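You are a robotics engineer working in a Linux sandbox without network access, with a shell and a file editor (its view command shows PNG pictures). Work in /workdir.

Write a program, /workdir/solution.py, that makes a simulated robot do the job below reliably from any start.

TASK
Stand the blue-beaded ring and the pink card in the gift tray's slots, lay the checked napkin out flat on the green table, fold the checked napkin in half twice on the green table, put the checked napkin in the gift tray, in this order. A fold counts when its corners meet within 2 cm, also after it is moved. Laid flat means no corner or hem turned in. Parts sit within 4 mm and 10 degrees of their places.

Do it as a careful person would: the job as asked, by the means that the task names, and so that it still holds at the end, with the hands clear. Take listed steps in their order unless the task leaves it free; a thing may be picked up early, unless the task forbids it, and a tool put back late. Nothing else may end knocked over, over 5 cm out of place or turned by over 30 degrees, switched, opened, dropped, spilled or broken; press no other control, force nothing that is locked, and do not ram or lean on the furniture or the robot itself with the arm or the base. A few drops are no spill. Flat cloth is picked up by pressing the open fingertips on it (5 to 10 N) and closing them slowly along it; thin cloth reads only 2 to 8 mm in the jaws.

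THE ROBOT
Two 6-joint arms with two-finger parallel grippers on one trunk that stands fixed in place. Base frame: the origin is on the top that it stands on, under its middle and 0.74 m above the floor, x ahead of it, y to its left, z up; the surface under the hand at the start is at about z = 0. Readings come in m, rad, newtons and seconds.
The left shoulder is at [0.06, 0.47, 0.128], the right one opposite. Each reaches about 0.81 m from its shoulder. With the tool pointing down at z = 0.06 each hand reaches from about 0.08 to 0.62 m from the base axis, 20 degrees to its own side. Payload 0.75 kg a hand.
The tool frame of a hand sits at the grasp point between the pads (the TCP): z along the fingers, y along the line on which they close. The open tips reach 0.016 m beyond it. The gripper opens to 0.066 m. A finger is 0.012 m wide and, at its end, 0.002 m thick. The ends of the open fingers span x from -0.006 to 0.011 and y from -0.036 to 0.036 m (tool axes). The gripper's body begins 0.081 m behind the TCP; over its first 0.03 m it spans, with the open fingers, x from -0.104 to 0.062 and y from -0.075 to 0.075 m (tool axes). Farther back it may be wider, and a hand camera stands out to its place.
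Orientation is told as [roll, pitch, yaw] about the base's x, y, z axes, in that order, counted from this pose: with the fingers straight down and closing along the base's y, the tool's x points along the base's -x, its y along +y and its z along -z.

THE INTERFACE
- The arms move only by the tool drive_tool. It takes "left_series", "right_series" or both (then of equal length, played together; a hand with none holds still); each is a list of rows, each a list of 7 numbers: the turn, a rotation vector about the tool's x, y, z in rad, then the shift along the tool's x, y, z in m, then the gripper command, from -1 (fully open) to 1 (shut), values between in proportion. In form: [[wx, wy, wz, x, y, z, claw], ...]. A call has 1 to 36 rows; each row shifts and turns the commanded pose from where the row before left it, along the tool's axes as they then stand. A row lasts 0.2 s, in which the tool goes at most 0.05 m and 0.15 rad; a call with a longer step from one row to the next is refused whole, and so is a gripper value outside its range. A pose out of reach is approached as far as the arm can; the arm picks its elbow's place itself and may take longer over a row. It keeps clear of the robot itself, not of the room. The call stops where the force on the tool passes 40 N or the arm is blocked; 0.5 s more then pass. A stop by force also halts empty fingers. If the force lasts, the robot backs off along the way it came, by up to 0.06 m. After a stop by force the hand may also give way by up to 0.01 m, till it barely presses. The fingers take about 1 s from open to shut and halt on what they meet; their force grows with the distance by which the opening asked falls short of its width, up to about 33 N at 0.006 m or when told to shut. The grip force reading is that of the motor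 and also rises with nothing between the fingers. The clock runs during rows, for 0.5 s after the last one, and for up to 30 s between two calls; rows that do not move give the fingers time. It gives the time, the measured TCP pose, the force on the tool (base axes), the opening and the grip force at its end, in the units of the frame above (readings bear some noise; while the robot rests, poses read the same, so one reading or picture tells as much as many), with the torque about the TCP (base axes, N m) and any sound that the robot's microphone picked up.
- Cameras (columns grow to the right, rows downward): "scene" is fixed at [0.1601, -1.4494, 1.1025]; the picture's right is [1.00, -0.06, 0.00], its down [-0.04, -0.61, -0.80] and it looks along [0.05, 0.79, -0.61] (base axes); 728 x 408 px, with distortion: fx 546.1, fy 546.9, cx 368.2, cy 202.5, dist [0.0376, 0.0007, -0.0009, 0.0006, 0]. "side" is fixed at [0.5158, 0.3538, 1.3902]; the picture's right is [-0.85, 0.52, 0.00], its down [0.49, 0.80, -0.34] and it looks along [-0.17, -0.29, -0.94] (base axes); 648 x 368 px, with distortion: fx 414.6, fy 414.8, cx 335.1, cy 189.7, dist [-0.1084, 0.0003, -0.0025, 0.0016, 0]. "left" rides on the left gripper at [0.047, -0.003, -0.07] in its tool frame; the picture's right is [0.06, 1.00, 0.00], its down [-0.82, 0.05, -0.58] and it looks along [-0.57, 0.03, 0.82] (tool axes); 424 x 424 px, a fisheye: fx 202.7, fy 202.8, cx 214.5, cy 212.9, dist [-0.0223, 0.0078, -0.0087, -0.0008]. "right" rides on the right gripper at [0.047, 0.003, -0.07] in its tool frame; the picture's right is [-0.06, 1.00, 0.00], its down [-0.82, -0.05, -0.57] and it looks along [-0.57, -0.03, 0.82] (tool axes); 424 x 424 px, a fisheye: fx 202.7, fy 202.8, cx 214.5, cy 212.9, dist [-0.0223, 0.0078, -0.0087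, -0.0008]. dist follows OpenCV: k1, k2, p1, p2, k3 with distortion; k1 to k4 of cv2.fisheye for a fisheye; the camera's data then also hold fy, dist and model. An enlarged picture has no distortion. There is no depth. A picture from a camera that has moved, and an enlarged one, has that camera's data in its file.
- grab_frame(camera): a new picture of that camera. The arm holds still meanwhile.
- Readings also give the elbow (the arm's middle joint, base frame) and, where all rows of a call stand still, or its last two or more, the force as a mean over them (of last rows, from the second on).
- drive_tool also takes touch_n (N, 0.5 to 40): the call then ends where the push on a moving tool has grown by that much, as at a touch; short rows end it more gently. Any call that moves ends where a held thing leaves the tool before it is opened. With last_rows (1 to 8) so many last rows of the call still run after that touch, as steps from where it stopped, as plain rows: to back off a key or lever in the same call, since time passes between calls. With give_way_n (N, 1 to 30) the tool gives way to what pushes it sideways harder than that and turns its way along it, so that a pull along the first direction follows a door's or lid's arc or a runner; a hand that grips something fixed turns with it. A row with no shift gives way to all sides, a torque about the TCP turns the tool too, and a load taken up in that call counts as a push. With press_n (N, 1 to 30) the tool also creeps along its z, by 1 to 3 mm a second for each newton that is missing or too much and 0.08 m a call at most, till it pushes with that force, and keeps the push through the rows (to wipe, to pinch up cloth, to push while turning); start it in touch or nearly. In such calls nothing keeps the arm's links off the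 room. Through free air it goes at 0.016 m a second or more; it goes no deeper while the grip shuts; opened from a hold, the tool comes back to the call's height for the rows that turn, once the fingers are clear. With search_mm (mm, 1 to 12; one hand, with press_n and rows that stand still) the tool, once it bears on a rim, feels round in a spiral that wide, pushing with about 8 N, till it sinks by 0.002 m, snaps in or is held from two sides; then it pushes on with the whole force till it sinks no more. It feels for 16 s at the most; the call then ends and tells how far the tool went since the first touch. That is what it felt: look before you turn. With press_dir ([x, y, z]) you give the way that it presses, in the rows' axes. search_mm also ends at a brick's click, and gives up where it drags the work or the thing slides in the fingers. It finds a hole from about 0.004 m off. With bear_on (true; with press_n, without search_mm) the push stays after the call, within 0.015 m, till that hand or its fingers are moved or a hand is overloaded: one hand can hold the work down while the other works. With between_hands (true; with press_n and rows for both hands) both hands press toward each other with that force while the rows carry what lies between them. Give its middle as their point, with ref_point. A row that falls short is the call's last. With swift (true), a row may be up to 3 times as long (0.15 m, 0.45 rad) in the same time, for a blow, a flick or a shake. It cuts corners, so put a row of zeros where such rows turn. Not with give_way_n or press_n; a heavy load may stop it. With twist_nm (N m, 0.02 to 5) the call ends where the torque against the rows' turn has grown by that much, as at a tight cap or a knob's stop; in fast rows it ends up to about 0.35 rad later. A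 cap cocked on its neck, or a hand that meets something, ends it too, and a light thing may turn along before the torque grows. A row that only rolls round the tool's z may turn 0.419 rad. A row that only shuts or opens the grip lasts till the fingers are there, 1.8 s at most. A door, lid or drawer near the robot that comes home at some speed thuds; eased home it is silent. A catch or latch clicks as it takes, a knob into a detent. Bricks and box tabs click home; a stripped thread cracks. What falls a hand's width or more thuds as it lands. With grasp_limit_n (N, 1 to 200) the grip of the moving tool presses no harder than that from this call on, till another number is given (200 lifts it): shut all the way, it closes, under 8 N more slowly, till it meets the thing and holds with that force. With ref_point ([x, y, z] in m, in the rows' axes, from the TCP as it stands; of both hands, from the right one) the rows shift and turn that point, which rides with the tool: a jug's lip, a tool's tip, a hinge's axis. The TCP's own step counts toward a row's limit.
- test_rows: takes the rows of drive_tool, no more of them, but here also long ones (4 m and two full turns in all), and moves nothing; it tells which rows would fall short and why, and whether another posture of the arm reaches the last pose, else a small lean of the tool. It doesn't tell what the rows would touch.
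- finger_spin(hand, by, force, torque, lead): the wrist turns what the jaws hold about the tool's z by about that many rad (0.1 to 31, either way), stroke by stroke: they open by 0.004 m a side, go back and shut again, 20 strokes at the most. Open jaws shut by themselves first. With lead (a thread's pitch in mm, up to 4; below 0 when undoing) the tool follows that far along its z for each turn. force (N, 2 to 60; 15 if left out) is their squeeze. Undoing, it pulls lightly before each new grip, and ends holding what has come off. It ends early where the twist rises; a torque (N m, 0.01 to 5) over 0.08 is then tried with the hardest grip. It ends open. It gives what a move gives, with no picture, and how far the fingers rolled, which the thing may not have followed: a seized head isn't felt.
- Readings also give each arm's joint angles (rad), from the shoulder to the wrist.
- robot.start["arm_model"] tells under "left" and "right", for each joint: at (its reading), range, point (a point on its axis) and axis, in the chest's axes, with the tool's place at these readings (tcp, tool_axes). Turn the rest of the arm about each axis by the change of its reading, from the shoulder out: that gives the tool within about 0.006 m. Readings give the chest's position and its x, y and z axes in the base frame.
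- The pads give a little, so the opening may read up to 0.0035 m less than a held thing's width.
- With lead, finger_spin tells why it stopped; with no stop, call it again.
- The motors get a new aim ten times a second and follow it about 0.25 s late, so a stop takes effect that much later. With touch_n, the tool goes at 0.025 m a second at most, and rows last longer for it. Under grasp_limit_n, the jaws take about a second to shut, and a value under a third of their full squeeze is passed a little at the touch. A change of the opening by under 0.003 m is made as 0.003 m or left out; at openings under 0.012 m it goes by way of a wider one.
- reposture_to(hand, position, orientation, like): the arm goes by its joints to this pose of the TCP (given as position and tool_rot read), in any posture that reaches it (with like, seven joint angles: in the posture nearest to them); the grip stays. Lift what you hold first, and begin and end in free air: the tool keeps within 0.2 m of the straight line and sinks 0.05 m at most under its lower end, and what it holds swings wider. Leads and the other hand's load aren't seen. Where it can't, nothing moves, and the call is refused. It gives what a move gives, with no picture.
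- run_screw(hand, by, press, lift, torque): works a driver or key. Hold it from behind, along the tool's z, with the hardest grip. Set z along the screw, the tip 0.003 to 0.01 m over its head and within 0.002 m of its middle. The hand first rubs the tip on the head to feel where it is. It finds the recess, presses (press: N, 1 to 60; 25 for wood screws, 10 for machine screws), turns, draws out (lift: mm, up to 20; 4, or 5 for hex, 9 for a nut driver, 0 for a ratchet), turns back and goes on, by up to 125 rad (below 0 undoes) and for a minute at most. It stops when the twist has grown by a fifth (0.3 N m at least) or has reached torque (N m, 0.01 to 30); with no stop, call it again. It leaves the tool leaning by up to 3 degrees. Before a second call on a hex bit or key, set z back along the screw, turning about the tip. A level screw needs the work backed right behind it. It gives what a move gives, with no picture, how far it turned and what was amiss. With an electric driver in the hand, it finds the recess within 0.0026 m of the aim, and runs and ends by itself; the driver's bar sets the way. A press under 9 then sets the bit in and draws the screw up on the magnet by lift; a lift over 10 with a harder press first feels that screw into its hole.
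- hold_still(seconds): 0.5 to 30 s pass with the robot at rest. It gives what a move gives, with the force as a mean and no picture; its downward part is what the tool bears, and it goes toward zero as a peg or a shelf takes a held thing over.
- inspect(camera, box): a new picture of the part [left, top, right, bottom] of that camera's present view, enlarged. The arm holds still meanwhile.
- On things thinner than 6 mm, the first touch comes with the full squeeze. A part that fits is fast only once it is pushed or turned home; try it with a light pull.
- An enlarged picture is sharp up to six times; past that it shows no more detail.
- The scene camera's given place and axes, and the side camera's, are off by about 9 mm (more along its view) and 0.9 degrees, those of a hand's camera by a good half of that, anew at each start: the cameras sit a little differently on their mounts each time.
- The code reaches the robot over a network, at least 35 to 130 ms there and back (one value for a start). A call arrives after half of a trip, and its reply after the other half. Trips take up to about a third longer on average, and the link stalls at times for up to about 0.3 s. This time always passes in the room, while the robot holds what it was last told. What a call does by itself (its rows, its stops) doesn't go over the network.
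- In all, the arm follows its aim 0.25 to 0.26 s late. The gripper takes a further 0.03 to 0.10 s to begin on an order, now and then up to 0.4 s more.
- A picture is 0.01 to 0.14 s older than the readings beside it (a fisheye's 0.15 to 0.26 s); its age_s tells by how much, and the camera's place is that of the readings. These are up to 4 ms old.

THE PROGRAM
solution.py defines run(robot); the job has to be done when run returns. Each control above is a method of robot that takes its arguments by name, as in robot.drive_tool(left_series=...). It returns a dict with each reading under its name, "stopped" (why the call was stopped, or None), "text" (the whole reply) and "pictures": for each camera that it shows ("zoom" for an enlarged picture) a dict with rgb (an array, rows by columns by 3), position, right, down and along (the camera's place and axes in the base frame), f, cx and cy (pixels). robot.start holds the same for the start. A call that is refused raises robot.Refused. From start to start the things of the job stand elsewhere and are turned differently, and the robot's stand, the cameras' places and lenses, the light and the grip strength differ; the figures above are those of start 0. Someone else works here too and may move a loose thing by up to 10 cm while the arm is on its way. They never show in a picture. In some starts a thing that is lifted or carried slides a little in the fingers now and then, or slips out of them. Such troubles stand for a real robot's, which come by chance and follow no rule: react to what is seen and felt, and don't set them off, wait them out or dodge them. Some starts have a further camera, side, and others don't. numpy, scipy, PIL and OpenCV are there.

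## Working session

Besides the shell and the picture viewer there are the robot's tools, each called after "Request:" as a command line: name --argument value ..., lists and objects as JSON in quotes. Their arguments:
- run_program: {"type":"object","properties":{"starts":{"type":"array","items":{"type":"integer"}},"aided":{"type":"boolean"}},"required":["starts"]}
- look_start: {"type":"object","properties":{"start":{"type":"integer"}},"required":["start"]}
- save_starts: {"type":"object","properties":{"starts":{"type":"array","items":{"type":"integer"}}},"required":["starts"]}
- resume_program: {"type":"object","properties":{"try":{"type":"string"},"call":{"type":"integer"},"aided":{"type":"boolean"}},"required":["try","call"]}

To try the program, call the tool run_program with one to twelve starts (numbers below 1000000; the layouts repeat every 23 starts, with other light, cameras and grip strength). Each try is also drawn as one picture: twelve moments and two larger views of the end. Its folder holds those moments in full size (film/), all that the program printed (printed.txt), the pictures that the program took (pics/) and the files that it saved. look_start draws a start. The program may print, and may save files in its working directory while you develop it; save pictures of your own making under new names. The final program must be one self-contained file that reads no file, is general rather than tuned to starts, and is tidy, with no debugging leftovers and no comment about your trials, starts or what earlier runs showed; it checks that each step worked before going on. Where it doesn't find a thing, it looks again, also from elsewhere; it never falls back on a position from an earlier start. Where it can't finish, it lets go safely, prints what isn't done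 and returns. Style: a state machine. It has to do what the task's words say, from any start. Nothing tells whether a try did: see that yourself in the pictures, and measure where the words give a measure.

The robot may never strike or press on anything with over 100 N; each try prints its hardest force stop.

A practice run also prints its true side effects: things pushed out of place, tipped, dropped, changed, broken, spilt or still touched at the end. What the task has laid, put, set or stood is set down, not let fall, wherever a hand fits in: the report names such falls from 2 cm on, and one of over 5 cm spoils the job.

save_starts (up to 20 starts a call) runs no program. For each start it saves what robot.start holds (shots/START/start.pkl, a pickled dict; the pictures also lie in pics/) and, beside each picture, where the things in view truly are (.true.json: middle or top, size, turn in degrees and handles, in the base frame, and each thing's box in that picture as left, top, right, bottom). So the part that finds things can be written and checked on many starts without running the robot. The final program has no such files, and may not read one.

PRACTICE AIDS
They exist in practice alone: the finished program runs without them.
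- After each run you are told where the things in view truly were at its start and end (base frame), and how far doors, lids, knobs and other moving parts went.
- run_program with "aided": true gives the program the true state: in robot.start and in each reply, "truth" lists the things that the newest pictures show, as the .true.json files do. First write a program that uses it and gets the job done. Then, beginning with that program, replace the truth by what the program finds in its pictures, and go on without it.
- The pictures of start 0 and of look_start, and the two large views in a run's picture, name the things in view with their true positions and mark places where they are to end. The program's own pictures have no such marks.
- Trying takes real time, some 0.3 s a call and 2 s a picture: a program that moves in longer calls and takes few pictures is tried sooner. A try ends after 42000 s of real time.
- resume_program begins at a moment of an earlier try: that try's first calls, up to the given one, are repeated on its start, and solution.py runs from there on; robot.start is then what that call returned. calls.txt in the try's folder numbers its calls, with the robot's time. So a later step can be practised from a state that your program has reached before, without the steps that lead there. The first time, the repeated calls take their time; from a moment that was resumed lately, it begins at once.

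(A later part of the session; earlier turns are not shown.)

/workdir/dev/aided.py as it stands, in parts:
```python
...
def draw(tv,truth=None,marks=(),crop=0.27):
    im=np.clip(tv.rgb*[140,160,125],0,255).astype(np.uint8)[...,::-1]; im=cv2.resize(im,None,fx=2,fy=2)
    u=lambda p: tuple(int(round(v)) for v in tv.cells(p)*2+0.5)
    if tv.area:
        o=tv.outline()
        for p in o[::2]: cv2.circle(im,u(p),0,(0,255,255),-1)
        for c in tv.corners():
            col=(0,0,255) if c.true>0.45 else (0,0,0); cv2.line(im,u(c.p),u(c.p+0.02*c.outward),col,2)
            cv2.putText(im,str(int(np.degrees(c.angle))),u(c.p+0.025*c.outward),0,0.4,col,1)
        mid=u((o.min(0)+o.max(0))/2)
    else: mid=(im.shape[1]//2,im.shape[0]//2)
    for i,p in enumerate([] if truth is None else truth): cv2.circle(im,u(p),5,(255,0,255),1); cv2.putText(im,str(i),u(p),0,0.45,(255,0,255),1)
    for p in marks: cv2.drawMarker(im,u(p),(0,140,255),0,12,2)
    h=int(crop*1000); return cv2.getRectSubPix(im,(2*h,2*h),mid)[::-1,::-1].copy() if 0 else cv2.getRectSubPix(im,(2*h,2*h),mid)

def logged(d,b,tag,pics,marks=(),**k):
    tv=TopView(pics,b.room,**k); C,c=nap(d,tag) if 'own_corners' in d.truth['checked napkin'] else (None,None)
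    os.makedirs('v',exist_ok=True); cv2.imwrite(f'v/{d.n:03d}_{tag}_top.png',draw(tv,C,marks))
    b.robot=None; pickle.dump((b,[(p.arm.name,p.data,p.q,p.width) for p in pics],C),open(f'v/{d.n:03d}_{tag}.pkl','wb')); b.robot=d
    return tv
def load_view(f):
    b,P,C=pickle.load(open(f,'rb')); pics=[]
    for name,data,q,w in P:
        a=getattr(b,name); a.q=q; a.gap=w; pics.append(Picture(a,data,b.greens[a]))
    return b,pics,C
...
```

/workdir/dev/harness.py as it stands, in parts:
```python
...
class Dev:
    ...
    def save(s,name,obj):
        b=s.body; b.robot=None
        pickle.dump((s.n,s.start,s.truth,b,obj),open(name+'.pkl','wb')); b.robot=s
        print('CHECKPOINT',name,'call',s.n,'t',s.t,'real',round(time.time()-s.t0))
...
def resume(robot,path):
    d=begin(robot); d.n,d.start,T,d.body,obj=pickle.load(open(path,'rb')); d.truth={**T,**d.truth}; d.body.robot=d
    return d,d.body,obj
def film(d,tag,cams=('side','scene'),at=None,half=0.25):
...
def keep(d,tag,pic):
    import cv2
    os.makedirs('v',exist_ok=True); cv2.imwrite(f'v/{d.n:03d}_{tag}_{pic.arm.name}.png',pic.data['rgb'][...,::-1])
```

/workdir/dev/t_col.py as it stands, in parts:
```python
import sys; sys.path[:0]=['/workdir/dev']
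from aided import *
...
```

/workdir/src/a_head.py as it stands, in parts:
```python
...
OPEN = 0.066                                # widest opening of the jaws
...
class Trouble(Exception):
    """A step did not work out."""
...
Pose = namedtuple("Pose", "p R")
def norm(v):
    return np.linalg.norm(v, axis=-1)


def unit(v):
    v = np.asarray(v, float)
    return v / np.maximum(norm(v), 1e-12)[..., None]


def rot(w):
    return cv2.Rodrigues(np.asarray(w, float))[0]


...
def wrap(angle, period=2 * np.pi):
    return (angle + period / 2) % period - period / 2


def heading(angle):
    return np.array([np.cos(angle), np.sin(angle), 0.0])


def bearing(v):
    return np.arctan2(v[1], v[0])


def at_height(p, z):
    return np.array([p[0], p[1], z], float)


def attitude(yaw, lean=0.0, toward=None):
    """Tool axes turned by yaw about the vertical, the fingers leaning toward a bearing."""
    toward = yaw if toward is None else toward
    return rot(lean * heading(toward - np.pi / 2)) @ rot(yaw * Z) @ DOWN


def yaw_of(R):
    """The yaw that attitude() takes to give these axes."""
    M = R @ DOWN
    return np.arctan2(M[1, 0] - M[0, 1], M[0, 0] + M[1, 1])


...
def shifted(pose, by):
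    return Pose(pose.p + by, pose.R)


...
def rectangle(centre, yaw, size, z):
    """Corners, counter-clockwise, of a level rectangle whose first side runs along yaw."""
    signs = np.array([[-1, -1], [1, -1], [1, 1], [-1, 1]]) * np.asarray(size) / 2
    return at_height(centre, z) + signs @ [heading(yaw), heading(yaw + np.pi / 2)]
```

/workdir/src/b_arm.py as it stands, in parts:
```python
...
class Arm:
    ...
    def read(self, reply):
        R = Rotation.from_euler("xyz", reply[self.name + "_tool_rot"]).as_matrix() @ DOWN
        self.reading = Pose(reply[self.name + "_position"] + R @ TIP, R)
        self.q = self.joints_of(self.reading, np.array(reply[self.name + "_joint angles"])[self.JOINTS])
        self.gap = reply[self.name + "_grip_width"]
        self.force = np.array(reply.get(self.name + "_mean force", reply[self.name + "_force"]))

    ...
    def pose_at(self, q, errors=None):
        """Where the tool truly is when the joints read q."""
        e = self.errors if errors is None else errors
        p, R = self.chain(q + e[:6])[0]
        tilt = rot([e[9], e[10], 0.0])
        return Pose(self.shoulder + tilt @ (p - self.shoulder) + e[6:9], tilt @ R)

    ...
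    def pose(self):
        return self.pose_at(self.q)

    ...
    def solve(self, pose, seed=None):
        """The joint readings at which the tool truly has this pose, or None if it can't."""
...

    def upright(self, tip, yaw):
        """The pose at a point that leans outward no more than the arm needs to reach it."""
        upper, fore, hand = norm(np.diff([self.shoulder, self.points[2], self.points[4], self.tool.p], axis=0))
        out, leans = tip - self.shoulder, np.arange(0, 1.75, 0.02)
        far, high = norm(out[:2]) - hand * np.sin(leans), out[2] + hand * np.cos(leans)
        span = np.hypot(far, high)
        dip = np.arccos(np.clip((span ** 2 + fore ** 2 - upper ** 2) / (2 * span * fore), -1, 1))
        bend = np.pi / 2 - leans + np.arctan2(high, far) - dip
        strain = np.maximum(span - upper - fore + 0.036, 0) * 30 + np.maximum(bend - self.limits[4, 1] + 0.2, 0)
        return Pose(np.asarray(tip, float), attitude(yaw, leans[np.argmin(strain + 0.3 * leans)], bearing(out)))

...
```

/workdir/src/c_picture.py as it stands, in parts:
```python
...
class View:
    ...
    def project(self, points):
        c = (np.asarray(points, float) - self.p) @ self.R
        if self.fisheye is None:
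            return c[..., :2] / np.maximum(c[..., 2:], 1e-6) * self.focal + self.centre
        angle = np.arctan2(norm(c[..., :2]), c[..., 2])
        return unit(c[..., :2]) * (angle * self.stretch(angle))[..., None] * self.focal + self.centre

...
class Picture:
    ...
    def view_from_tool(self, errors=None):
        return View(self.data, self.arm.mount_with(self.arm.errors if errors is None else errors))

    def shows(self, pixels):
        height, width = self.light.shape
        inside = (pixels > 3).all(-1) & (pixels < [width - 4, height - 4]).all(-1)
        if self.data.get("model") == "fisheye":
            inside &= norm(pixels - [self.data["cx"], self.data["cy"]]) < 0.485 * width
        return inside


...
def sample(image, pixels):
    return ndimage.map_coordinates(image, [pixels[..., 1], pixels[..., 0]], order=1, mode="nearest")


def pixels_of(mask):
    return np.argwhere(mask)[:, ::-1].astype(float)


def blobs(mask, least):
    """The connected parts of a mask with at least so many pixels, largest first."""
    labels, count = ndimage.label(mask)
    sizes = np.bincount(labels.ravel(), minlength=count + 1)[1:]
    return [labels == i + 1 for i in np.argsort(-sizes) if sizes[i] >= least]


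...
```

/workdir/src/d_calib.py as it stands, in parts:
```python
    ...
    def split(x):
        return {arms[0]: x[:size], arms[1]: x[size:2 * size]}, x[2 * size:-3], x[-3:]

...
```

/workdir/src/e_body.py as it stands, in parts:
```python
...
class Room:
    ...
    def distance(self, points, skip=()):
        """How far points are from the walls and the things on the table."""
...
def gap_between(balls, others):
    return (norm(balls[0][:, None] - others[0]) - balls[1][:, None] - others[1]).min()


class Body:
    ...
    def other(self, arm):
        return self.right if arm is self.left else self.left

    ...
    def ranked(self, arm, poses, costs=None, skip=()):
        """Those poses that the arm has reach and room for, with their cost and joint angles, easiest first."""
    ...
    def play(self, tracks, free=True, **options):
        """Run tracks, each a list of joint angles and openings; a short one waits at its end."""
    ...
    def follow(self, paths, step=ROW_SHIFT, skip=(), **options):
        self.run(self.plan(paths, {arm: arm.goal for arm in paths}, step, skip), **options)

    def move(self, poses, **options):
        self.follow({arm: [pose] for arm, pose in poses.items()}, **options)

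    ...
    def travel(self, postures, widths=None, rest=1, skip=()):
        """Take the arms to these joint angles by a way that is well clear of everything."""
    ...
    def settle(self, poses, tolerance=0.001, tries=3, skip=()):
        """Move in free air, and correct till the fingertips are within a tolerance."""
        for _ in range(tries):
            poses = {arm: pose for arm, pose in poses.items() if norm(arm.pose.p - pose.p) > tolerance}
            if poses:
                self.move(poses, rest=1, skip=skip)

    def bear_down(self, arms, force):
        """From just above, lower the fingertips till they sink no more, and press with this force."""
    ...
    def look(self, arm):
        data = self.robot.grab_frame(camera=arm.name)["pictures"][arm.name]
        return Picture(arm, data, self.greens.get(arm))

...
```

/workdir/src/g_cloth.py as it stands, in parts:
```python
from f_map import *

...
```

View /workdir/pics/m.png

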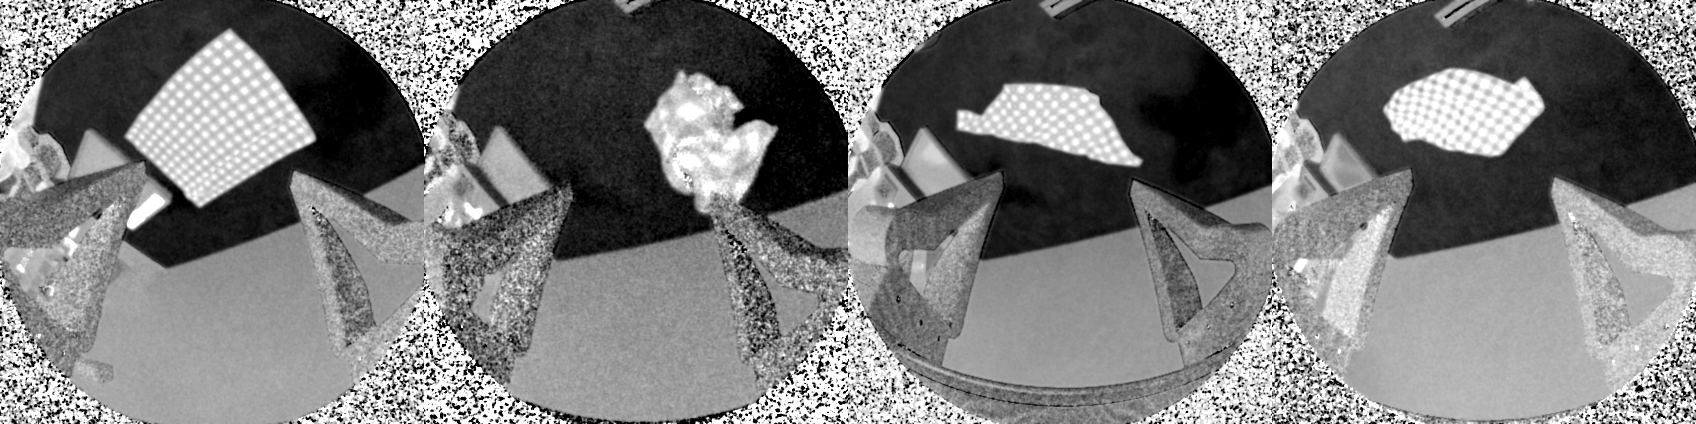

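```bash
cd /workdir && cat > src/f_map.py <<'EOF'
from e_body import *

# ---------------------------------------------------------------------------- the napkin, seen from above

SIDE = 0.34                 # of the napkin
BITE = 0.044                # the jaws' opening for a pinch

Corner = namedtuple("Corner", "index p outward angle true")
Grip = namedtuple("Grip", "p across")       # where to pinch, and the bearing along which the jaws close
Hem = namedtuple("Hem", "merit grips")


def in_sight(picture, points):
    """Which points lie in a picture and are hidden neither by its hand's fingers nor by its body."""
    hand, camera = picture.arm.pose_at(picture.q), picture.view_from_tool().p
    rays = unit((points - hand.p) @ hand.R - camera)
    free = picture.shows(picture.view().project(points)) & (rays[..., 2] > 0.35)
    for mirror in (np.array([1, 1, 1]), np.array([1, -1, 1])):
        front, outer, back, inner = ((np.array(p) + Y * picture.width / 2) * mirror - camera for p in (
            [0.005, 0.001, 0.001], [0.018, 0.02, -0.041], [-0.005, 0.0, 0.0], [-0.02, 0.003, -0.046]))
        sides = unit([np.cross(outer, front), np.cross(front, back), np.cross(back, inner)]) * mirror[1]
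        free &= (rays @ sides.T).max(-1) > 0.025
    return free


def checks(image, mask):
    """For each cell a number whose angle is four times that of the checks, and whose size is up to one."""
    def blur(values, width, order=0):
        return ndimage.gaussian_filter(values.astype(np.float32), width, order)

    image = (image - blur(image * mask, 5) / np.maximum(blur(mask, 5), 1e-3)) * mask
    saddle = blur(image, 2, (0, 2)) - blur(image, 2, (2, 0)) + 2j * blur(image, 2, (1, 1))
    return mask * saddle ** 2 / np.maximum(blur(np.abs(saddle) ** 2, 4), 1e-4)


def fit_line(points):
    """A point on the line through these points, and its direction from the first toward the last."""
    direction = np.linalg.svd(points - points.mean(0), full_matrices=False)[2][0]
    return points.mean(0), direction * np.sign(direction @ (points[-1] - points[0]))


def crossing(first, second):
    (a, u), (b, v) = first, second
    return a + u * np.cross(b - a, v)[2] / np.cross(u, v)[2]


class TopView:
    """The napkin as several pictures show it, laid onto a grid at the height of a level."""

    CELL = 0.002

    def __init__(self, pictures, room, level=0.002, centre=(0.37, 0.05), size=(0.8, 1.2), skip=()):
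        self.origin = at_height(np.asarray(centre[:2]) - np.asarray(size) / 2, level)
        points = self.points(np.moveaxis(np.indices((np.array(size) / self.CELL).astype(int))[::-1], 0, -1))
        total, cloth, weave = (np.zeros(points.shape[:2], kind) for kind in (float, float, complex))
        self.rgb = np.zeros(points.shape)
        for picture in pictures:
            view = picture.view()
            pixels = view.project(points)
            blue, red = sample(picture.blue, pixels), sample(picture.red, pixels)
            free = in_sight(picture, points) & (sample(picture.light, pixels) > 0.25)
            weight = np.minimum(ndimage.distance_transform_edt(free) / 10, 1) ** 2
            weight *= (view.p[2] / norm(points - view.p)) ** 4 / norm(points - view.p) ** 2
            share = np.clip((red + 0.5 * blue) / 0.195, 0, 1) * (blue > red)
            total += weight
            cloth += weight * share
            weave += weight * checks(blue - red, ndimage.binary_erosion(free & (share > 0.5)))
            self.rgb += weight[..., None] * np.stack([sample(picture.rgb[..., k], pixels) for k in range(3)], -1)
        seen = total > 0.02
        total = np.maximum(total, 1e-9)
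        self.rgb /= total[..., None]
        self.share, self.weave = cloth / total, weave / total
        self.bare = ndimage.binary_dilation(seen & (self.share < 0.5), iterations=3) * 1.0
        cloth = ndimage.binary_opening(seen & (room.distance(points, skip) > 0) & (self.share >= 0.5))
        found = blobs(ndimage.binary_fill_holes(cloth), 500)
        if not found:
            raise Trouble("the napkin is not in view")
        self.mask = max(found, key=lambda blob: np.abs(self.weave[blob]).sum())
        self.depth = (ndimage.distance_transform_edt(self.mask) - 0.5) * self.CELL
        self.cloth = self.points(pixels_of(self.mask))
        self.area, self.middle = len(self.cloth) * self.CELL ** 2, self.cloth.mean(0)
        self.outline = self.trace()

    def points(self, cells):
        return self.origin + self.CELL * np.concatenate([cells[..., ::-1], 0 * cells[..., :1]], -1)

    def cells(self, points):
        return (np.asarray(points) - self.origin)[..., 1::-1] / self.CELL

    def trace(self):
        """Points round the napkin, a cell apart and counter-clockwise."""
        fine = cv2.resize(ndimage.gaussian_filter(self.mask.astype(np.float32), 0.7), None, fx=3, fy=3) > 0.5
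        contour = max(cv2.findContours(fine.astype(np.uint8), cv2.RETR_EXTERNAL, cv2.CHAIN_APPROX_NONE)[0], key=len)
        points = ndimage.gaussian_filter1d(self.points((contour[:, 0] - 1) / 3), 2, axis=0, mode="wrap")
        along = np.r_[0, np.cumsum(norm(np.diff(points, axis=0)))]
        return np.array([np.interp(np.arange(0, along[-1], self.CELL), along, c) for c in points.T]).T

    def at(self, index):
        return self.outline[np.asarray(index) % len(self.outline)]

    def grain(self, point, radius=0.018):
        """Bearing of the checks round a point, up to quarter turns, and how plain it is."""
        weave = self.weave[self.mask][norm(self.cloth - point) < radius]
        return -np.angle(weave.sum()) / 4, abs(weave.sum()) / max(np.abs(weave).sum(), 1e-9)

    def corners(self, span=13):
        """The outline's convex corners; true ones are square, with both sides along the checks."""
        index = np.arange(len(self.outline))
        back, on = (unit(self.at(index + k * span) - self.at(index + k * 2)) for k in (-1, 1))
        turn = np.arctan2(np.cross(-back, on)[:, 2], (-back * on).sum(1))
        corners = []
        for i in np.flatnonzero((turn > 0.5) & (turn == ndimage.maximum_filter1d(turn, span, mode="wrap"))):
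            sides = [fit_line(self.at(i + k * np.arange(3, span + 1))) for k in (-1, 1)]
            p, inward = crossing(*sides), unit(sides[0][1] + sides[1][1])
            p = p if norm(p - self.at(i)) < 0.008 else self.at(i)
            angle = np.arccos(np.clip(sides[0][1] @ sides[1][1], -1, 1))
            grain, plain = self.grain(p + 0.025 * inward)
            askew = abs(wrap(bearing(inward) + np.pi / 4 - grain, np.pi / 2))
            square = np.exp(-((angle - 1.52) / 0.35) ** 2 - (askew / 0.3) ** 2) * min(1, 0.4 + plain)
            pointed = 0.6 * np.clip((1.3 - angle) / 0.3, 0, 1)
            if sample(self.bare, self.cells(self.at(i + np.arange(-span, span + 1)))).min() > 0.5:
                corners.append(Corner(i, p, -inward, angle, max(square, pointed)))
        return corners

    def has_room(self, grip):
        """Whether both open fingertips would stand on the cloth."""
        tips = [grip.p + a * BITE / 2 * heading(grip.across) + b * 0.006 * heading(grip.across + np.pi / 2)
                for a in (1, -1) for b in (1, -1)]
        return sample(self.depth, self.cells(tips)).min() > 0.003

    def grip_across(self, indices):
        """The first grip across the outline, at one of these places, that has room."""
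        for i in indices:
            inward = np.cross(Z, fit_line(self.at(i + np.arange(-4, 13) * np.sign(indices[-1] - indices[0])))[1])
            inward *= np.sign(indices[-1] - indices[0])
            grip = Grip(self.at(i) + (BITE / 2 + 0.008) * inward, bearing(inward))
            if self.has_room(grip):
                return grip
        return None

    def straight_run(self, corner, sense, corners):
        """The places of the outline from a corner on, for as long as it runs about straight."""
        run = corner.index + sense * np.arange(int(1.06 * SIDE / self.CELL))
        for end in range(20, len(run)):
            points = self.at(run[:end]) - corner.p
            if np.abs(np.cross(unit(points[-1]), points)[:, 2]).max() > 0.008 + 0.04 * norm(points[-1]):
                break
        last = [(k, other) for other in corners for k in range(max(20, end - 20), min(end + 5, len(run)))
                if (run[k] - other.index) % len(self.outline) == 0]
        return (run[:last[0][0] + 1], last[0][1].true) if last else (run[:end - 8], 0.0)

    def hems(self):
        """Straight stretches of the outline to spread the napkin by, the likeliest whole hems first."""
        corners, hems = self.corners(), []
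        for corner, sense in itertools.product(corners, (1, -1)):
            run, true = self.straight_run(corner, sense, corners)
            grips = [self.grip_across(ends[4:len(run) // 2]) for ends in (run, run[::-1])]
            if None in grips or norm(grips[0].p - grips[1].p) < 0.1:
                continue
            a, b = self.at(run[[0, -1]])
            inward = sense * np.cross(Z, unit(b - a))
            grains = [self.grain(p + 0.014 * inward, 0.015)[0] for p in self.at(run[6:-6:8])]
            along = np.mean(np.abs(wrap(np.array(grains) - bearing(b - a), np.pi / 2)) < 0.3)
            short = sum(max(abs((grip.p - end) @ unit(b - a)) - 0.016, 0) for grip, end in zip(grips, (a, b)))
            hems.append(Hem(norm(b - a) / SIDE * (0.4 + along) + 0.5 * (corner.true + true) - 6 * short, grips))
        return sorted(hems, key=lambda hem: -hem.merit)

    def quad(self):
        """The four corners of straight sides fitted to the outline, and how far it strays from them."""
        corners = np.c_[cv2.boxPoints(cv2.minAreaRect(self.outline[:, :2].astype(np.float32))), [self.origin[2]] * 4]
        for _ in range(3):
            along = unit(np.roll(corners, -1, 0) - corners)
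            off = np.abs(np.cross(along, self.outline[:, None] - corners)[..., 2])
            inner = norm(self.outline[:, None] - corners).min(1) > 0.012
            points = [self.outline[inner & (off.argmin(1) == k)] for k in range(4)]
            if min(map(len, points)) < 10:
                return corners, 1.0
            sides = [fit_line(side) for side in points]
            corners = np.array([crossing(sides[k - 1], sides[k]) for k in range(4)])
        return corners, max(off.min(1).max(), 0.7 * norm(self.outline[:, None] - corners).min(0).max())
EOF
python3 - <<'EOF'
s=open('/workdir/dev/aided.py').read()
s=s.replace("o=tv.outline()","o=tv.outline")
s=s.replace("        mid=u((o.min(0)+o.max(0))/2)","""        for k,h in enumerate(tv.hems()[:3]):
            col=[(0,128,255),(0,200,0),(200,200,0)][k]
            for g in h.grips: cv2.line(im,u(g.p-BITE/2*heading(g.across)),u(g.p+BITE/2*heading(g.across)),col,2 if k==0 else 1)
            cv2.putText(im,'%.2f'%h.merit,u((h.grips[0].p+h.grips[1].p)/2),0,0.55,(0,0,0),2); cv2.line(im,u(h.grips[0].p),u(h.grips[1].p),col,1)
        mid=u((o.min(0)+o.max(0))/2)""")
open('/workdir/dev/aided.py','w').write(s)
EOF
cat > dev/t_grain.py <<'EOF'
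import sys; sys.path[:0]=['/workdir/dev']
from aided import *
ims=[]
for f in sys.argv[1:]:
    b,pics,C=load_view(f); tv=TopView(pics,b.room); im=cv2.resize(draw(tv,C,crop=0.24),(384,384)); cv2.putText(im,f.split('start')[1].replace('/v/',' ')[:-4],(3,14),0,0.5,(0,255,255),1); ims.append(im)
    if tv.area>0.08: print(f[-20:],round(tv.area,4),tv.quad(),C)
while len(ims)%5: ims.append(ims[0]*0)
cv2.imwrite('/workdir/pics/m.png',np.vstack([np.hstack(ims[i:i+5]) for i in range(0,len(ims),5)]))
EOF
sed -i 's/^from f_map import \*$/from f_map import */; /^SIDE = 0.34/d' src/g_cloth.py; sed -i 's/^Grip = namedtuple.*//' src/g_cloth.py; python3 dev/t_grain.py runs/009_start6/v/0{52,77}*.pkl runs/009_start{2,3,4,9,10,14,16}/v/*it1.pkl runs/009_start3/v/*it[245].pkl runs/009_start{4,8,10}/v/*it3.pkl
```

```text
start6/v/077_it2.pkl 0.0929 (array([[ 0.2763,  0.1785,  0.002 ],
       [ 0.2736, -0.1617,  0.002 ],
       [ 0.5492, -0.1727,  0.002 ],
       [ 0.541 ,  0.1729,  0.002 ]]), np.float64(0.003910191865325727)) [[ 0.481  0.156  0.002]
 [ 0.283  0.176  0.001]
 [ 0.275 -0.164  0.001]
 [ 0.489 -0.173  0.001]]
```

View /workdir/pics/m.png

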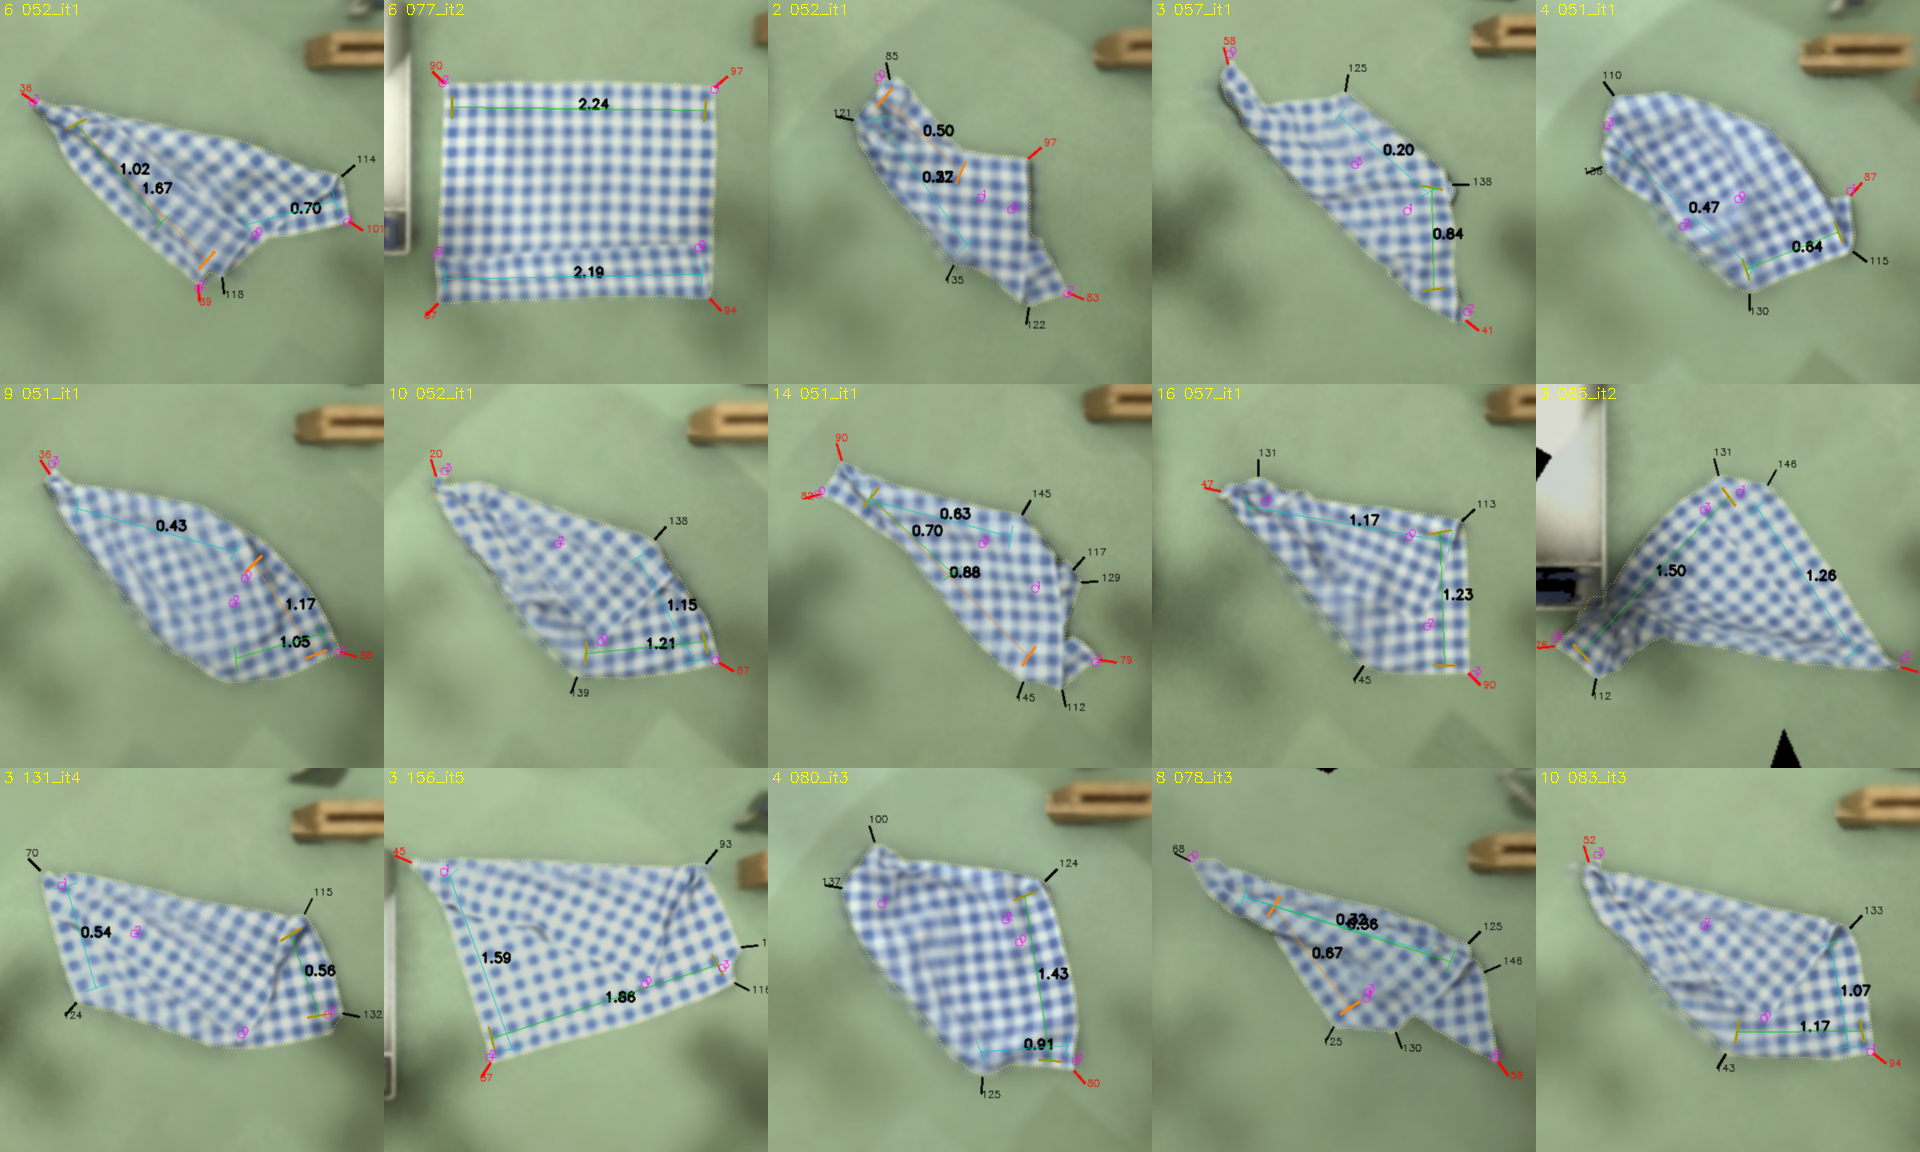

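```bash
cd /workdir && cat > src/g_cloth.py <<'EOF'
from f_map import *

# ---------------------------------------------------------------------------- handling the napkin

HOVER = 0.08
TOUCH = 0.005               # height of fingertips that just touch the cloth
BENCH = np.array([0.39, 0.0, 0.0])      # where both hands work with ease
LOG = lambda *a: None


def overview(body, centre):
    """Look at the table round a point with both hands."""
    postures = {}
    for arm in body.arms:
        poses, costs = [], []
        for out, aside, z in itertools.product((0, 0.05, 0.1, 0.17, 0.25, 0.35), (0.14, 0.2), (0.3, 0.34)):
            near = at_height(centre, z) + arm.side * aside * Y
            tip = near + out * unit(at_height(arm.shoulder - near, 0))
            aim = at_height(centre, 0) + arm.side * 0.05 * Y - tip
            poses.append(Pose(tip, attitude(bearing(tip - arm.shoulder), np.arctan2(norm(aim[:2]), z), bearing(aim))))
            costs.append(2 * norm(aim[:2]))
        postures[arm] = body.ranked(arm, poses, costs)[0].q
    body.travel(postures, widths=dict.fromkeys(body.arms, OPEN))
    return [body.look(arm) for arm in body.arms]


def level_choices(body, arm, tip, yaws, costs):
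    """Poses at a point that have both fingertips level, easiest first."""
    out = tip - arm.shoulder
    ways = [(Pose(tip, attitude(yaw, lean)), cost) for yaw, cost in zip(yaws, costs)
            for lean in np.arange(-0.75, 0.76, 0.15) if lean * np.cos(yaw - bearing(out)) > -0.2 or norm(out[:2]) < 0.45]
    return body.ranked(arm, *zip(*ways))


def pinch_choices(body, arm, grip, askew=(0, 0.25, -0.25)):
    turns = np.tile(askew, 2)
    return level_choices(body, arm, at_height(grip.p, TOUCH),
                         grip.across + np.repeat([0.5, -0.5], len(askew)) * np.pi + turns, 1.5 * np.abs(turns))


def compatible(body, choices):
    """Pairs of a choice for each hand that keep the arms apart, easiest first."""
    balls = {arm: [arm.balls(choice.q) for choice in choices[arm]] for arm in body.arms}
    pairs = []
    for (a, u), (b, v) in itertools.product(*(zip(choices[arm], balls[arm]) for arm in body.arms)):
        gap = gap_between(u, v) - 0.012
        if gap > 0:
            pairs.append((a.cost + b.cost + np.exp(-gap / 0.02), dict(zip(body.arms, (a, b)))))
    return sorted(pairs, key=lambda pair: pair[0])


def hovering(arm, pose, height=HOVER):
    above = shifted(pose, height * Z)
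    return above if arm.solve(above) is not None else arm.upright(above.p, yaw_of(pose.R))


def holding(arms):
    return all(arm.gap > 0.0007 for arm in arms)


def pinch(body, poses, force=4):
    """Pinch the cloth up at these poses; tells whether every hand has got it."""
    postures = {arm: arm.solve(hovering(arm, poses[arm])) if arm in poses else arm.parked for arm in body.arms}
    body.travel(postures, widths=dict.fromkeys(poses, BITE))
    body.move({arm: shifted(pose, 0.01 * Z) for arm, pose in poses.items()}, step=0.025, rest=1)
    body.move(poses, step=0.008, rest=1, free=False)
    body.bear_down(list(poses), force)
    print(' press', [((a.pose.p - P.p) * 1e3).round(1).tolist() for a, P in poses.items()], [a.force[2].round() for a in poses])
    LOG('press', poses)
    body.grip(dict.fromkeys(poses, 0.0), pace=0.006)
    gaps = [a.gap for a in poses]
    LOG('shut', poses)
    for arm in poses:
        arm.push = np.zeros(3)
    try:
        body.move({arm: shifted(arm.aim, 0.018 * Z) for arm in poses}, step=0.004, free=False)
    except Stopped:
        print(' LOST')
    print(' shut', gaps, [a.gap for a in poses])
    return holding(poses)


def open_along(body, arms, way, further, width):
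    """Open the jaws with the rear fingers staying put, then stroke on along a way."""
    count = int(width / 0.008)
    paths = {arm: [shifted(arm.aim, way * width / 2 * (i + 1) / count) for i in range(count)] for arm in arms}
    tracks = {arm: [(q, width * (i + 1) / count) for i, q in enumerate(plan)]
              for arm, plan in body.plan(paths, {arm: arm.goal for arm in arms}).items()}
    body.play(tracks, free=False)
    LOG('open', arms)
    if further:
        body.move({arm: shifted(arm.aim, way * further) for arm in arms}, step=0.008, free=False)


def withdraw(body, arms):
    for arm in arms:
        arm.push = np.zeros(3)
    body.follow({arm: [shifted(arm.aim, 0.02 * Z), hovering(arm, arm.aim)] for arm in arms}, step=0.025)


def carried(ways, least=0.0, spacing=0.08):
    """Upright poses along equally long lists of points and yaws, one list for each arm."""
    paths = {arm: [] for arm in ways}
    for k in range(len(next(iter(ways.values()))) - 1):
        count = int(max(norm(way[k + 1][0] - way[k][0]) for way in ways.values()) / spacing) + 1
        for arm, way in ways.items():
            (a, u), (b, v) = way[k:k + 2]
            paths[arm] += [arm.upright(a + (b - a) * t, u + (v - u) * t, least) for t in np.arange(1, count + 1) / count]
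    return paths


def trail_lines(body, arm):
    """Where the far corner of a trailed napkin may come to lie, and the way it is trailed; best first."""
    x, y, angle = np.array(list(itertools.product(np.arange(0.2, 0.56, 0.03), np.arange(-0.12, 0.13, 0.03),
                                                  np.arange(0, 2 * np.pi, 0.15)))).T
    tails, alongs = np.c_[x, y, 0 * x], np.c_[np.cos(angle), np.sin(angle), 0 * x]
    covered = (tails[:, None] + np.array([0, 0.13, 0.13, 0.28, 0.28, 0.45])[:, None] * alongs[:, None]
               + np.array([0, 0.11, -0.11, 0.07, -0.07, 0])[:, None] * np.cross(Z, alongs)[:, None])
    cost = (20 * np.maximum(0.035 - body.room.distance(covered).min(1), 0)
            + 8 * np.maximum(norm((covered[:, -1] - arm.shoulder)[:, :2]) - 0.58, 0)
            + 8 * np.maximum(norm((tails - arm.shoulder)[:, :2]) - 0.55, 0)
            + 8 * np.maximum(0.15 - covered[..., 0].min(1), 0) + 4 * norm(tails + 0.08 * alongs - [0.31, 0, 0]))
    return [(tails[i], alongs[i]) for i in np.argsort(cost)[:3]]


def plan_trail(body, top):
    """A pinch, and a path that lifts the napkin by it and trails it out across the table."""
    for corner in sorted(top.corners(), key=lambda corner: -norm(corner.p - top.middle) - 0.1 * corner.true):
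        grips = (Grip(corner.p - bite * corner.outward, bearing(corner.outward) + turn)
                 for bite in np.arange(0.03, 0.09, 0.004) for turn in (np.pi / 2, 0))
        grip = next(filter(top.has_room, grips), None)
        for arm in sorted(body.arms, key=lambda arm: norm(corner.p - arm.shoulder) - 0.2 * arm.side) if grip else ():
            for choice, (tail, along) in itertools.product(pinch_choices(body, arm, grip)[:6], trail_lines(body, arm)):
                yaw = yaw_of(choice.pose.R)
                last = yaw + wrap(bearing(along) - bearing(corner.outward))
                over = at_height((grip.p + top.middle) / 2, 0.2)
                way = [(at_height(grip.p, 0.03), yaw), (over, yaw), (at_height(top.middle, 0.47), (3 * yaw + last) / 4),
                       (at_height(tail - 0.03 * along, 0.49), last), (at_height(tail + 0.03 * along, 0.4), last),
                       (at_height(tail + 0.4 * along, 0.03), last), (at_height(tail + 0.43 * along, TOUCH), last)]
                path = carried({arm: way})
                try:
                    body.plan(path, {arm: choice.q}, 0.08, skip=["arms"])
                    return {arm: choice.pose}, path
                except Trouble as t:
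                    print(' no trail', t)
    raise Trouble("no corner of the napkin is within reach")


class Lay:
    """Lifts the napkin by two points and lays it down behind the hands.

    The hands come down on either side of the point edge, with the cloth trailing toward back."""

    def __init__(self, body, choices, middle, turn, edge, back, hang, run, roll=0.0):
        self.body, self.edge, self.back, self.roll = body, edge, back, roll
        self.poses = {arm: choice.pose for arm, choice in choices.items()}
        left, right = (self.poses[arm].p for arm in body.arms)
        self.span, angle, start = norm(left - right), bearing(left - right), (left + right) / 2
        self.yaws = {arm: yaw_of(pose.R) - angle for arm, pose in self.poses.items()}
        self.square = angle + turn
        aloft = at_height(edge + 0.4 * run * back, hang + 0.06)
        self.up = [(start + 0.02 * Z, angle), (at_height((start + middle) / 2, 0.5 * hang), angle),
                   (at_height((middle + aloft) / 2, hang), angle + turn / 2), (aloft, self.square)]
        self.down = self.up[-1:] + [(at_height(edge + behind * back, z), self.square) for behind, z in (
            (run, hang + 0.06), (run - 0.04, hang - 0.02), (0.85 * hang, 0.75 * hang), (0.07, 0.06))]
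        plans = body.plan(self.abreast(self.up, self.span), {arm: choice.q for arm, choice in choices.items()}, 0.08)
        self.descent(self.span, {arm: plan[-1] for arm, plan in plans.items()}, 0.08)

    def abreast(self, stops, span):
        """Paths of both hands, a span apart, through a list of their middle and the bearing from right to left."""
        return carried({arm: [(middle + arm.side * span / 2 * heading(angle), self.yaws[arm] + angle)
                              for middle, angle in stops] for arm in self.body.arms}, 0.45 if span < 0.24 else 0.0)

    def descent(self, span, starts, step):
        """Joint angles that lay the cloth down, and end with the leading fingertips on the table."""
        body = self.body
        ends = {arm: level_choices(body, arm, at_height(self.edge, TOUCH + 0.001) + arm.side * span / 2 * heading(self.square),
                                   [self.yaws[arm] + self.square], [0.0]) for arm in body.arms}
        for _, choices in compatible(body, ends)[:4]:
            paths = self.abreast(self.down, span)
            for arm, choice in choices.items():
                end = Pose(choice.pose.p, rot(self.roll * np.cross(self.back, Z)) @ choice.pose.R)
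                paths[arm] += [shifted(end, 0.022 * Z + 0.015 * self.back), shifted(end, 0.01 * Z - 0.004 * self.back), end]
            try:
                return body.plan(paths, starts, step)
            except Trouble as t:
                print(' no descent', t)
        raise Trouble("the hands can't lay the napkin down there")

    def apart(self):
        return norm(self.body.left.pose.p - self.body.right.pose.p)

    def draw_taut(self):
        """Part the hands till the cloth holds them back; returns how far apart they then are."""
        for span in np.arange(self.span + 0.014, 1.3 * SIDE, 0.014):
            self.body.follow(self.abreast(self.up[-1:] * 2, span), step=0.004, free=False)
            print('  taut', round(span, 3), round(self.apart(), 4), [a.force[1].round() for a in self.body.arms], [a.gap for a in self.body.arms])
            if span - self.apart() > 0.008:
                return self.apart()
        raise Trouble("the napkin is not held by both hands")

    def run(self, stretch):
        self.body.follow(self.abreast(self.up, self.span), step=0.033, rest=1)
        span = self.draw_taut() if stretch else self.span + 0.002
        LOG('taut', [])
        self.body.run(self.descent(span, {arm: arm.goal for arm in self.body.arms}, 0.028), rest=1, free=False)
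        LOG('laid', [])
        return span


def first_lay(options):
    """The cheapest of several lays, given by cost and arguments, that the arms can carry out."""
    for _, arguments in sorted(options, key=lambda option: option[0])[:10]:
        try:
            return Lay(*arguments)
        except Trouble as t:
            print(' no lay', t)
    return None


def plan_spread(body, grips, middle, place):
    options = []
    for ends in (grips, grips[::-1]):
        turn = wrap(np.pi / 2 - bearing(ends[0].p - ends[1].p))
        back = np.sign(np.cross(heading(ends[0].across), ends[0].p - ends[1].p)[2]) * X
        edge = place - (SIDE / 2 - 0.075) * back
        run = abs(np.clip(edge[0] + 0.46 * back[0], 0.16, 0.65) - edge[0])
        if abs(turn) < 2.0:
            pairs = compatible(body, {arm: pinch_choices(body, arm, grip)[:14] for arm, grip in zip(body.arms, ends)})
            options += [(cost + 0.3 * abs(turn), (body, choices, middle, turn, edge, back, 0.33, run, 0.14))
                        for cost, choices in pairs]
    return first_lay(options)


def spread(body, lay):
    span = lay.run(stretch=True)
    body.bear_down(body.arms, 4)
    open_along(body, body.arms, -lay.back, 0.02, BITE)
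    withdraw(body, body.arms)
    return span


def plan_fold(body, grips, middle, edge, back):
    options = []
    for ends in (grips, grips[::-1]):
        turn = wrap(bearing(back) + np.pi / 2 - bearing(ends[0].p - ends[1].p), np.pi)
        pairs = compatible(body, {arm: pinch_choices(body, arm, grip, [0])[:14] for arm, grip in zip(body.arms, ends)})
        options += [(cost, (body, choices, middle, turn, edge, back, 0.15, 0.22)) for cost, choices in pairs]
    return first_lay(options)


def fold(body, lay):
    lay.run(stretch=False)
    body.settle({arm: shifted(arm.aim, 0.003 * Z) for arm in body.arms}, 0.0015, 1)
    open_along(body, body.arms, -lay.back, 0.03, 0.03)
    withdraw(body, body.arms)


def fold_grips(corners, along, inset=0.013):
    """Grips at the middles of those two sides of the napkin that run about along a direction."""
    k = np.argmax(np.abs(unit(np.roll(corners, -1, 0) - corners)[:2] @ along))
    a, b, c, d = np.roll(corners, -k, 0)
    first, second = (a + b) / 2, (c + d) / 2
    inward = unit(second - first)
    return [Grip(first + inset * inward, bearing(b - a)), Grip(second - inset * inward, bearing(c - d))]
EOF
python3 - <<'EOF'
s=open('/workdir/src/b_arm.py').read()
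s=s.replace("def upright(self, tip, yaw):","def upright(self, tip, yaw, least=0.0):").replace("np.arange(0, 1.75, 0.02)","np.arange(least, 1.75, 0.02)")
open('/workdir/src/b_arm.py','w').write(s)
EOF
cat > solution.py <<'EOF'
import sys; sys.path.insert(0,'/workdir/dev')
from aided import *
import g_cloth
@guarded
def run(robot):
    d,b,(area,centre)=resume(robot,'/workdir/runs/009_start6/it2.pkl'); L,R=b.arms
    def log(tag,arms):
        if tag in('open',):
            for a in arms: keep(d,tag,b.look(a))
        if tag in('taut','laid'): film(d,tag,cams=('scene',),at=[0.36,0,0.15 if tag=='taut' else 0.03])
    g_cloth.LOG=log
    tv=logged(d,b,'a',[b.look(a) for a in b.arms])
    for it in range(2):
        hem=min(tv.hems()[:4],key=lambda h:(h.grips[0].p+h.grips[1].p)[0]*(1 if it==0 else -1))
        lay=plan_spread(b,hem.grips,tv.middle,BENCH)
        if not pinch(b,lay.poses): return
        print('span',spread(b,lay))
        tv=logged(d,b,f'it{it}',overview(b,BENCH)); print('area',tv.area,tv.quad())
        d.save(f'it{it}',tv.quad())
        if tv.area>0.111: break
    for k,(along,edge,back) in enumerate(((X,np.array([0.24,0,0]),X),(Y,np.array([0.305,-0.07,0]),Y))):
        lay=plan_fold(b,fold_grips(tv.quad()[0],along,0.013+0.005*k),tv.middle,edge,back)
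        if not pinch(b,lay.poses): return
        fold(b,lay)
        tv=logged(d,b,f'fold{k}',overview(b,np.array([0.31,0,0]))); print('area',tv.area,tv.quad())
        d.save(f'fold{k}',tv.quad())
EOF
cat > dev/t_plan.py <<'EOF'
import sys; sys.path[:0]=['/workdir/dev']
from aided import *
b,pics,C=load_view('/workdir/runs/009_start6/v/077_it2.pkl'); tv=TopView(pics,b.room)
show=lambda lay: print(lay and [(a.name,P.p,round(yaw_of(P.R),2),round(np.arccos(-P.R[2,2]),2)) for a,P in lay.poses.items()],lay and lay.back,round(time.time()-t,1))
for h in tv.hems()[:6:2]:
    t=time.time(); show(plan_spread(b,h.grips,tv.middle,BENCH))
sq=rectangle(BENCH,0.03,(SIDE,SIDE),0); t=time.time(); show(plan_fold(b,fold_grips(sq,X),BENCH,np.array([0.24,0,0]),X))
sq=rectangle([0.305,0,0],0.03,(0.17,SIDE),0); t=time.time(); show(plan_fold(b,fold_grips(sq,Y,0.018),np.array([0.305,0,0]),np.array([0.305,-0.07,0]),Y))
for f in glob.glob('/workdir/runs/009_start*/v/*it0.pkl')[:4]:
    b,pics,C=load_view(f); tv=TopView(pics,b.room); t=time.time(); poses,paths=plan_trail(b,tv); print([(a.name,P.p,paths[a][-1].p) for a,P in poses.items()],C[3],round(time.time()-t,1))
EOF
python3 dev/t_plan.py | sed 's/np.float64//g; s/array//g' | uniq | cut -c1-200
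```

```text
[('left', ([0.3092, 0.1641, 0.005 ]), (-1.68), (0.0)), ('right', ([ 0.3053, -0.1526,  0.005 ]), (1.59), (0.15))] [1. 0. 0.] 0.6
[('left', ([0.5147, 0.1604, 0.005 ]), (-1.61), (0.15)), ('right', ([ 0.5207, -0.1617,  0.005 ]), (1.63), (0.0))] [-1. -0. -0.] 0.4
[('left', ([ 0.2847, -0.1327,  0.005 ]), (-0.27), (0.6)), ('right', ([ 0.5399, -0.1407,  0.005 ]), (0.04), (0.15))] [1. 0. 0.] 1.2
[('left', ([0.3853, 0.1569, 0.005 ]), (-1.54), (0.15)), ('right', ([ 0.3947, -0.1569,  0.005 ]), (1.6), (0.15))] [1. 0. 0.] 0.3
[('left', ([0.372, 0.002, 0.005]), (0.03), (0.0)), ('right', ([ 0.238, -0.002,  0.005]), (-3.11), (0.45))] [0. 1. 0.] 0.3
[('left', ([0.4529, 0.399 , 0.005 ]), ([0.5746, 0.2631, 0.005 ]))] [0.446 0.439 0.005] 0.3
[('left', ([0.5302, 0.4288, 0.005 ]), ([0.5746, 0.2631, 0.005 ]))] [0.518 0.458 0.002] 0.2
[('left', ([0.4403, 0.3819, 0.005 ]), ([0.5746, 0.2631, 0.005 ]))] [0.465 0.389 0.003] 0.3
[('left', ([0.5652, 0.418 , 0.005 ]), ([0.5746, 0.2631, 0.005 ]))] [0.568 0.451 0.001] 0.3
```

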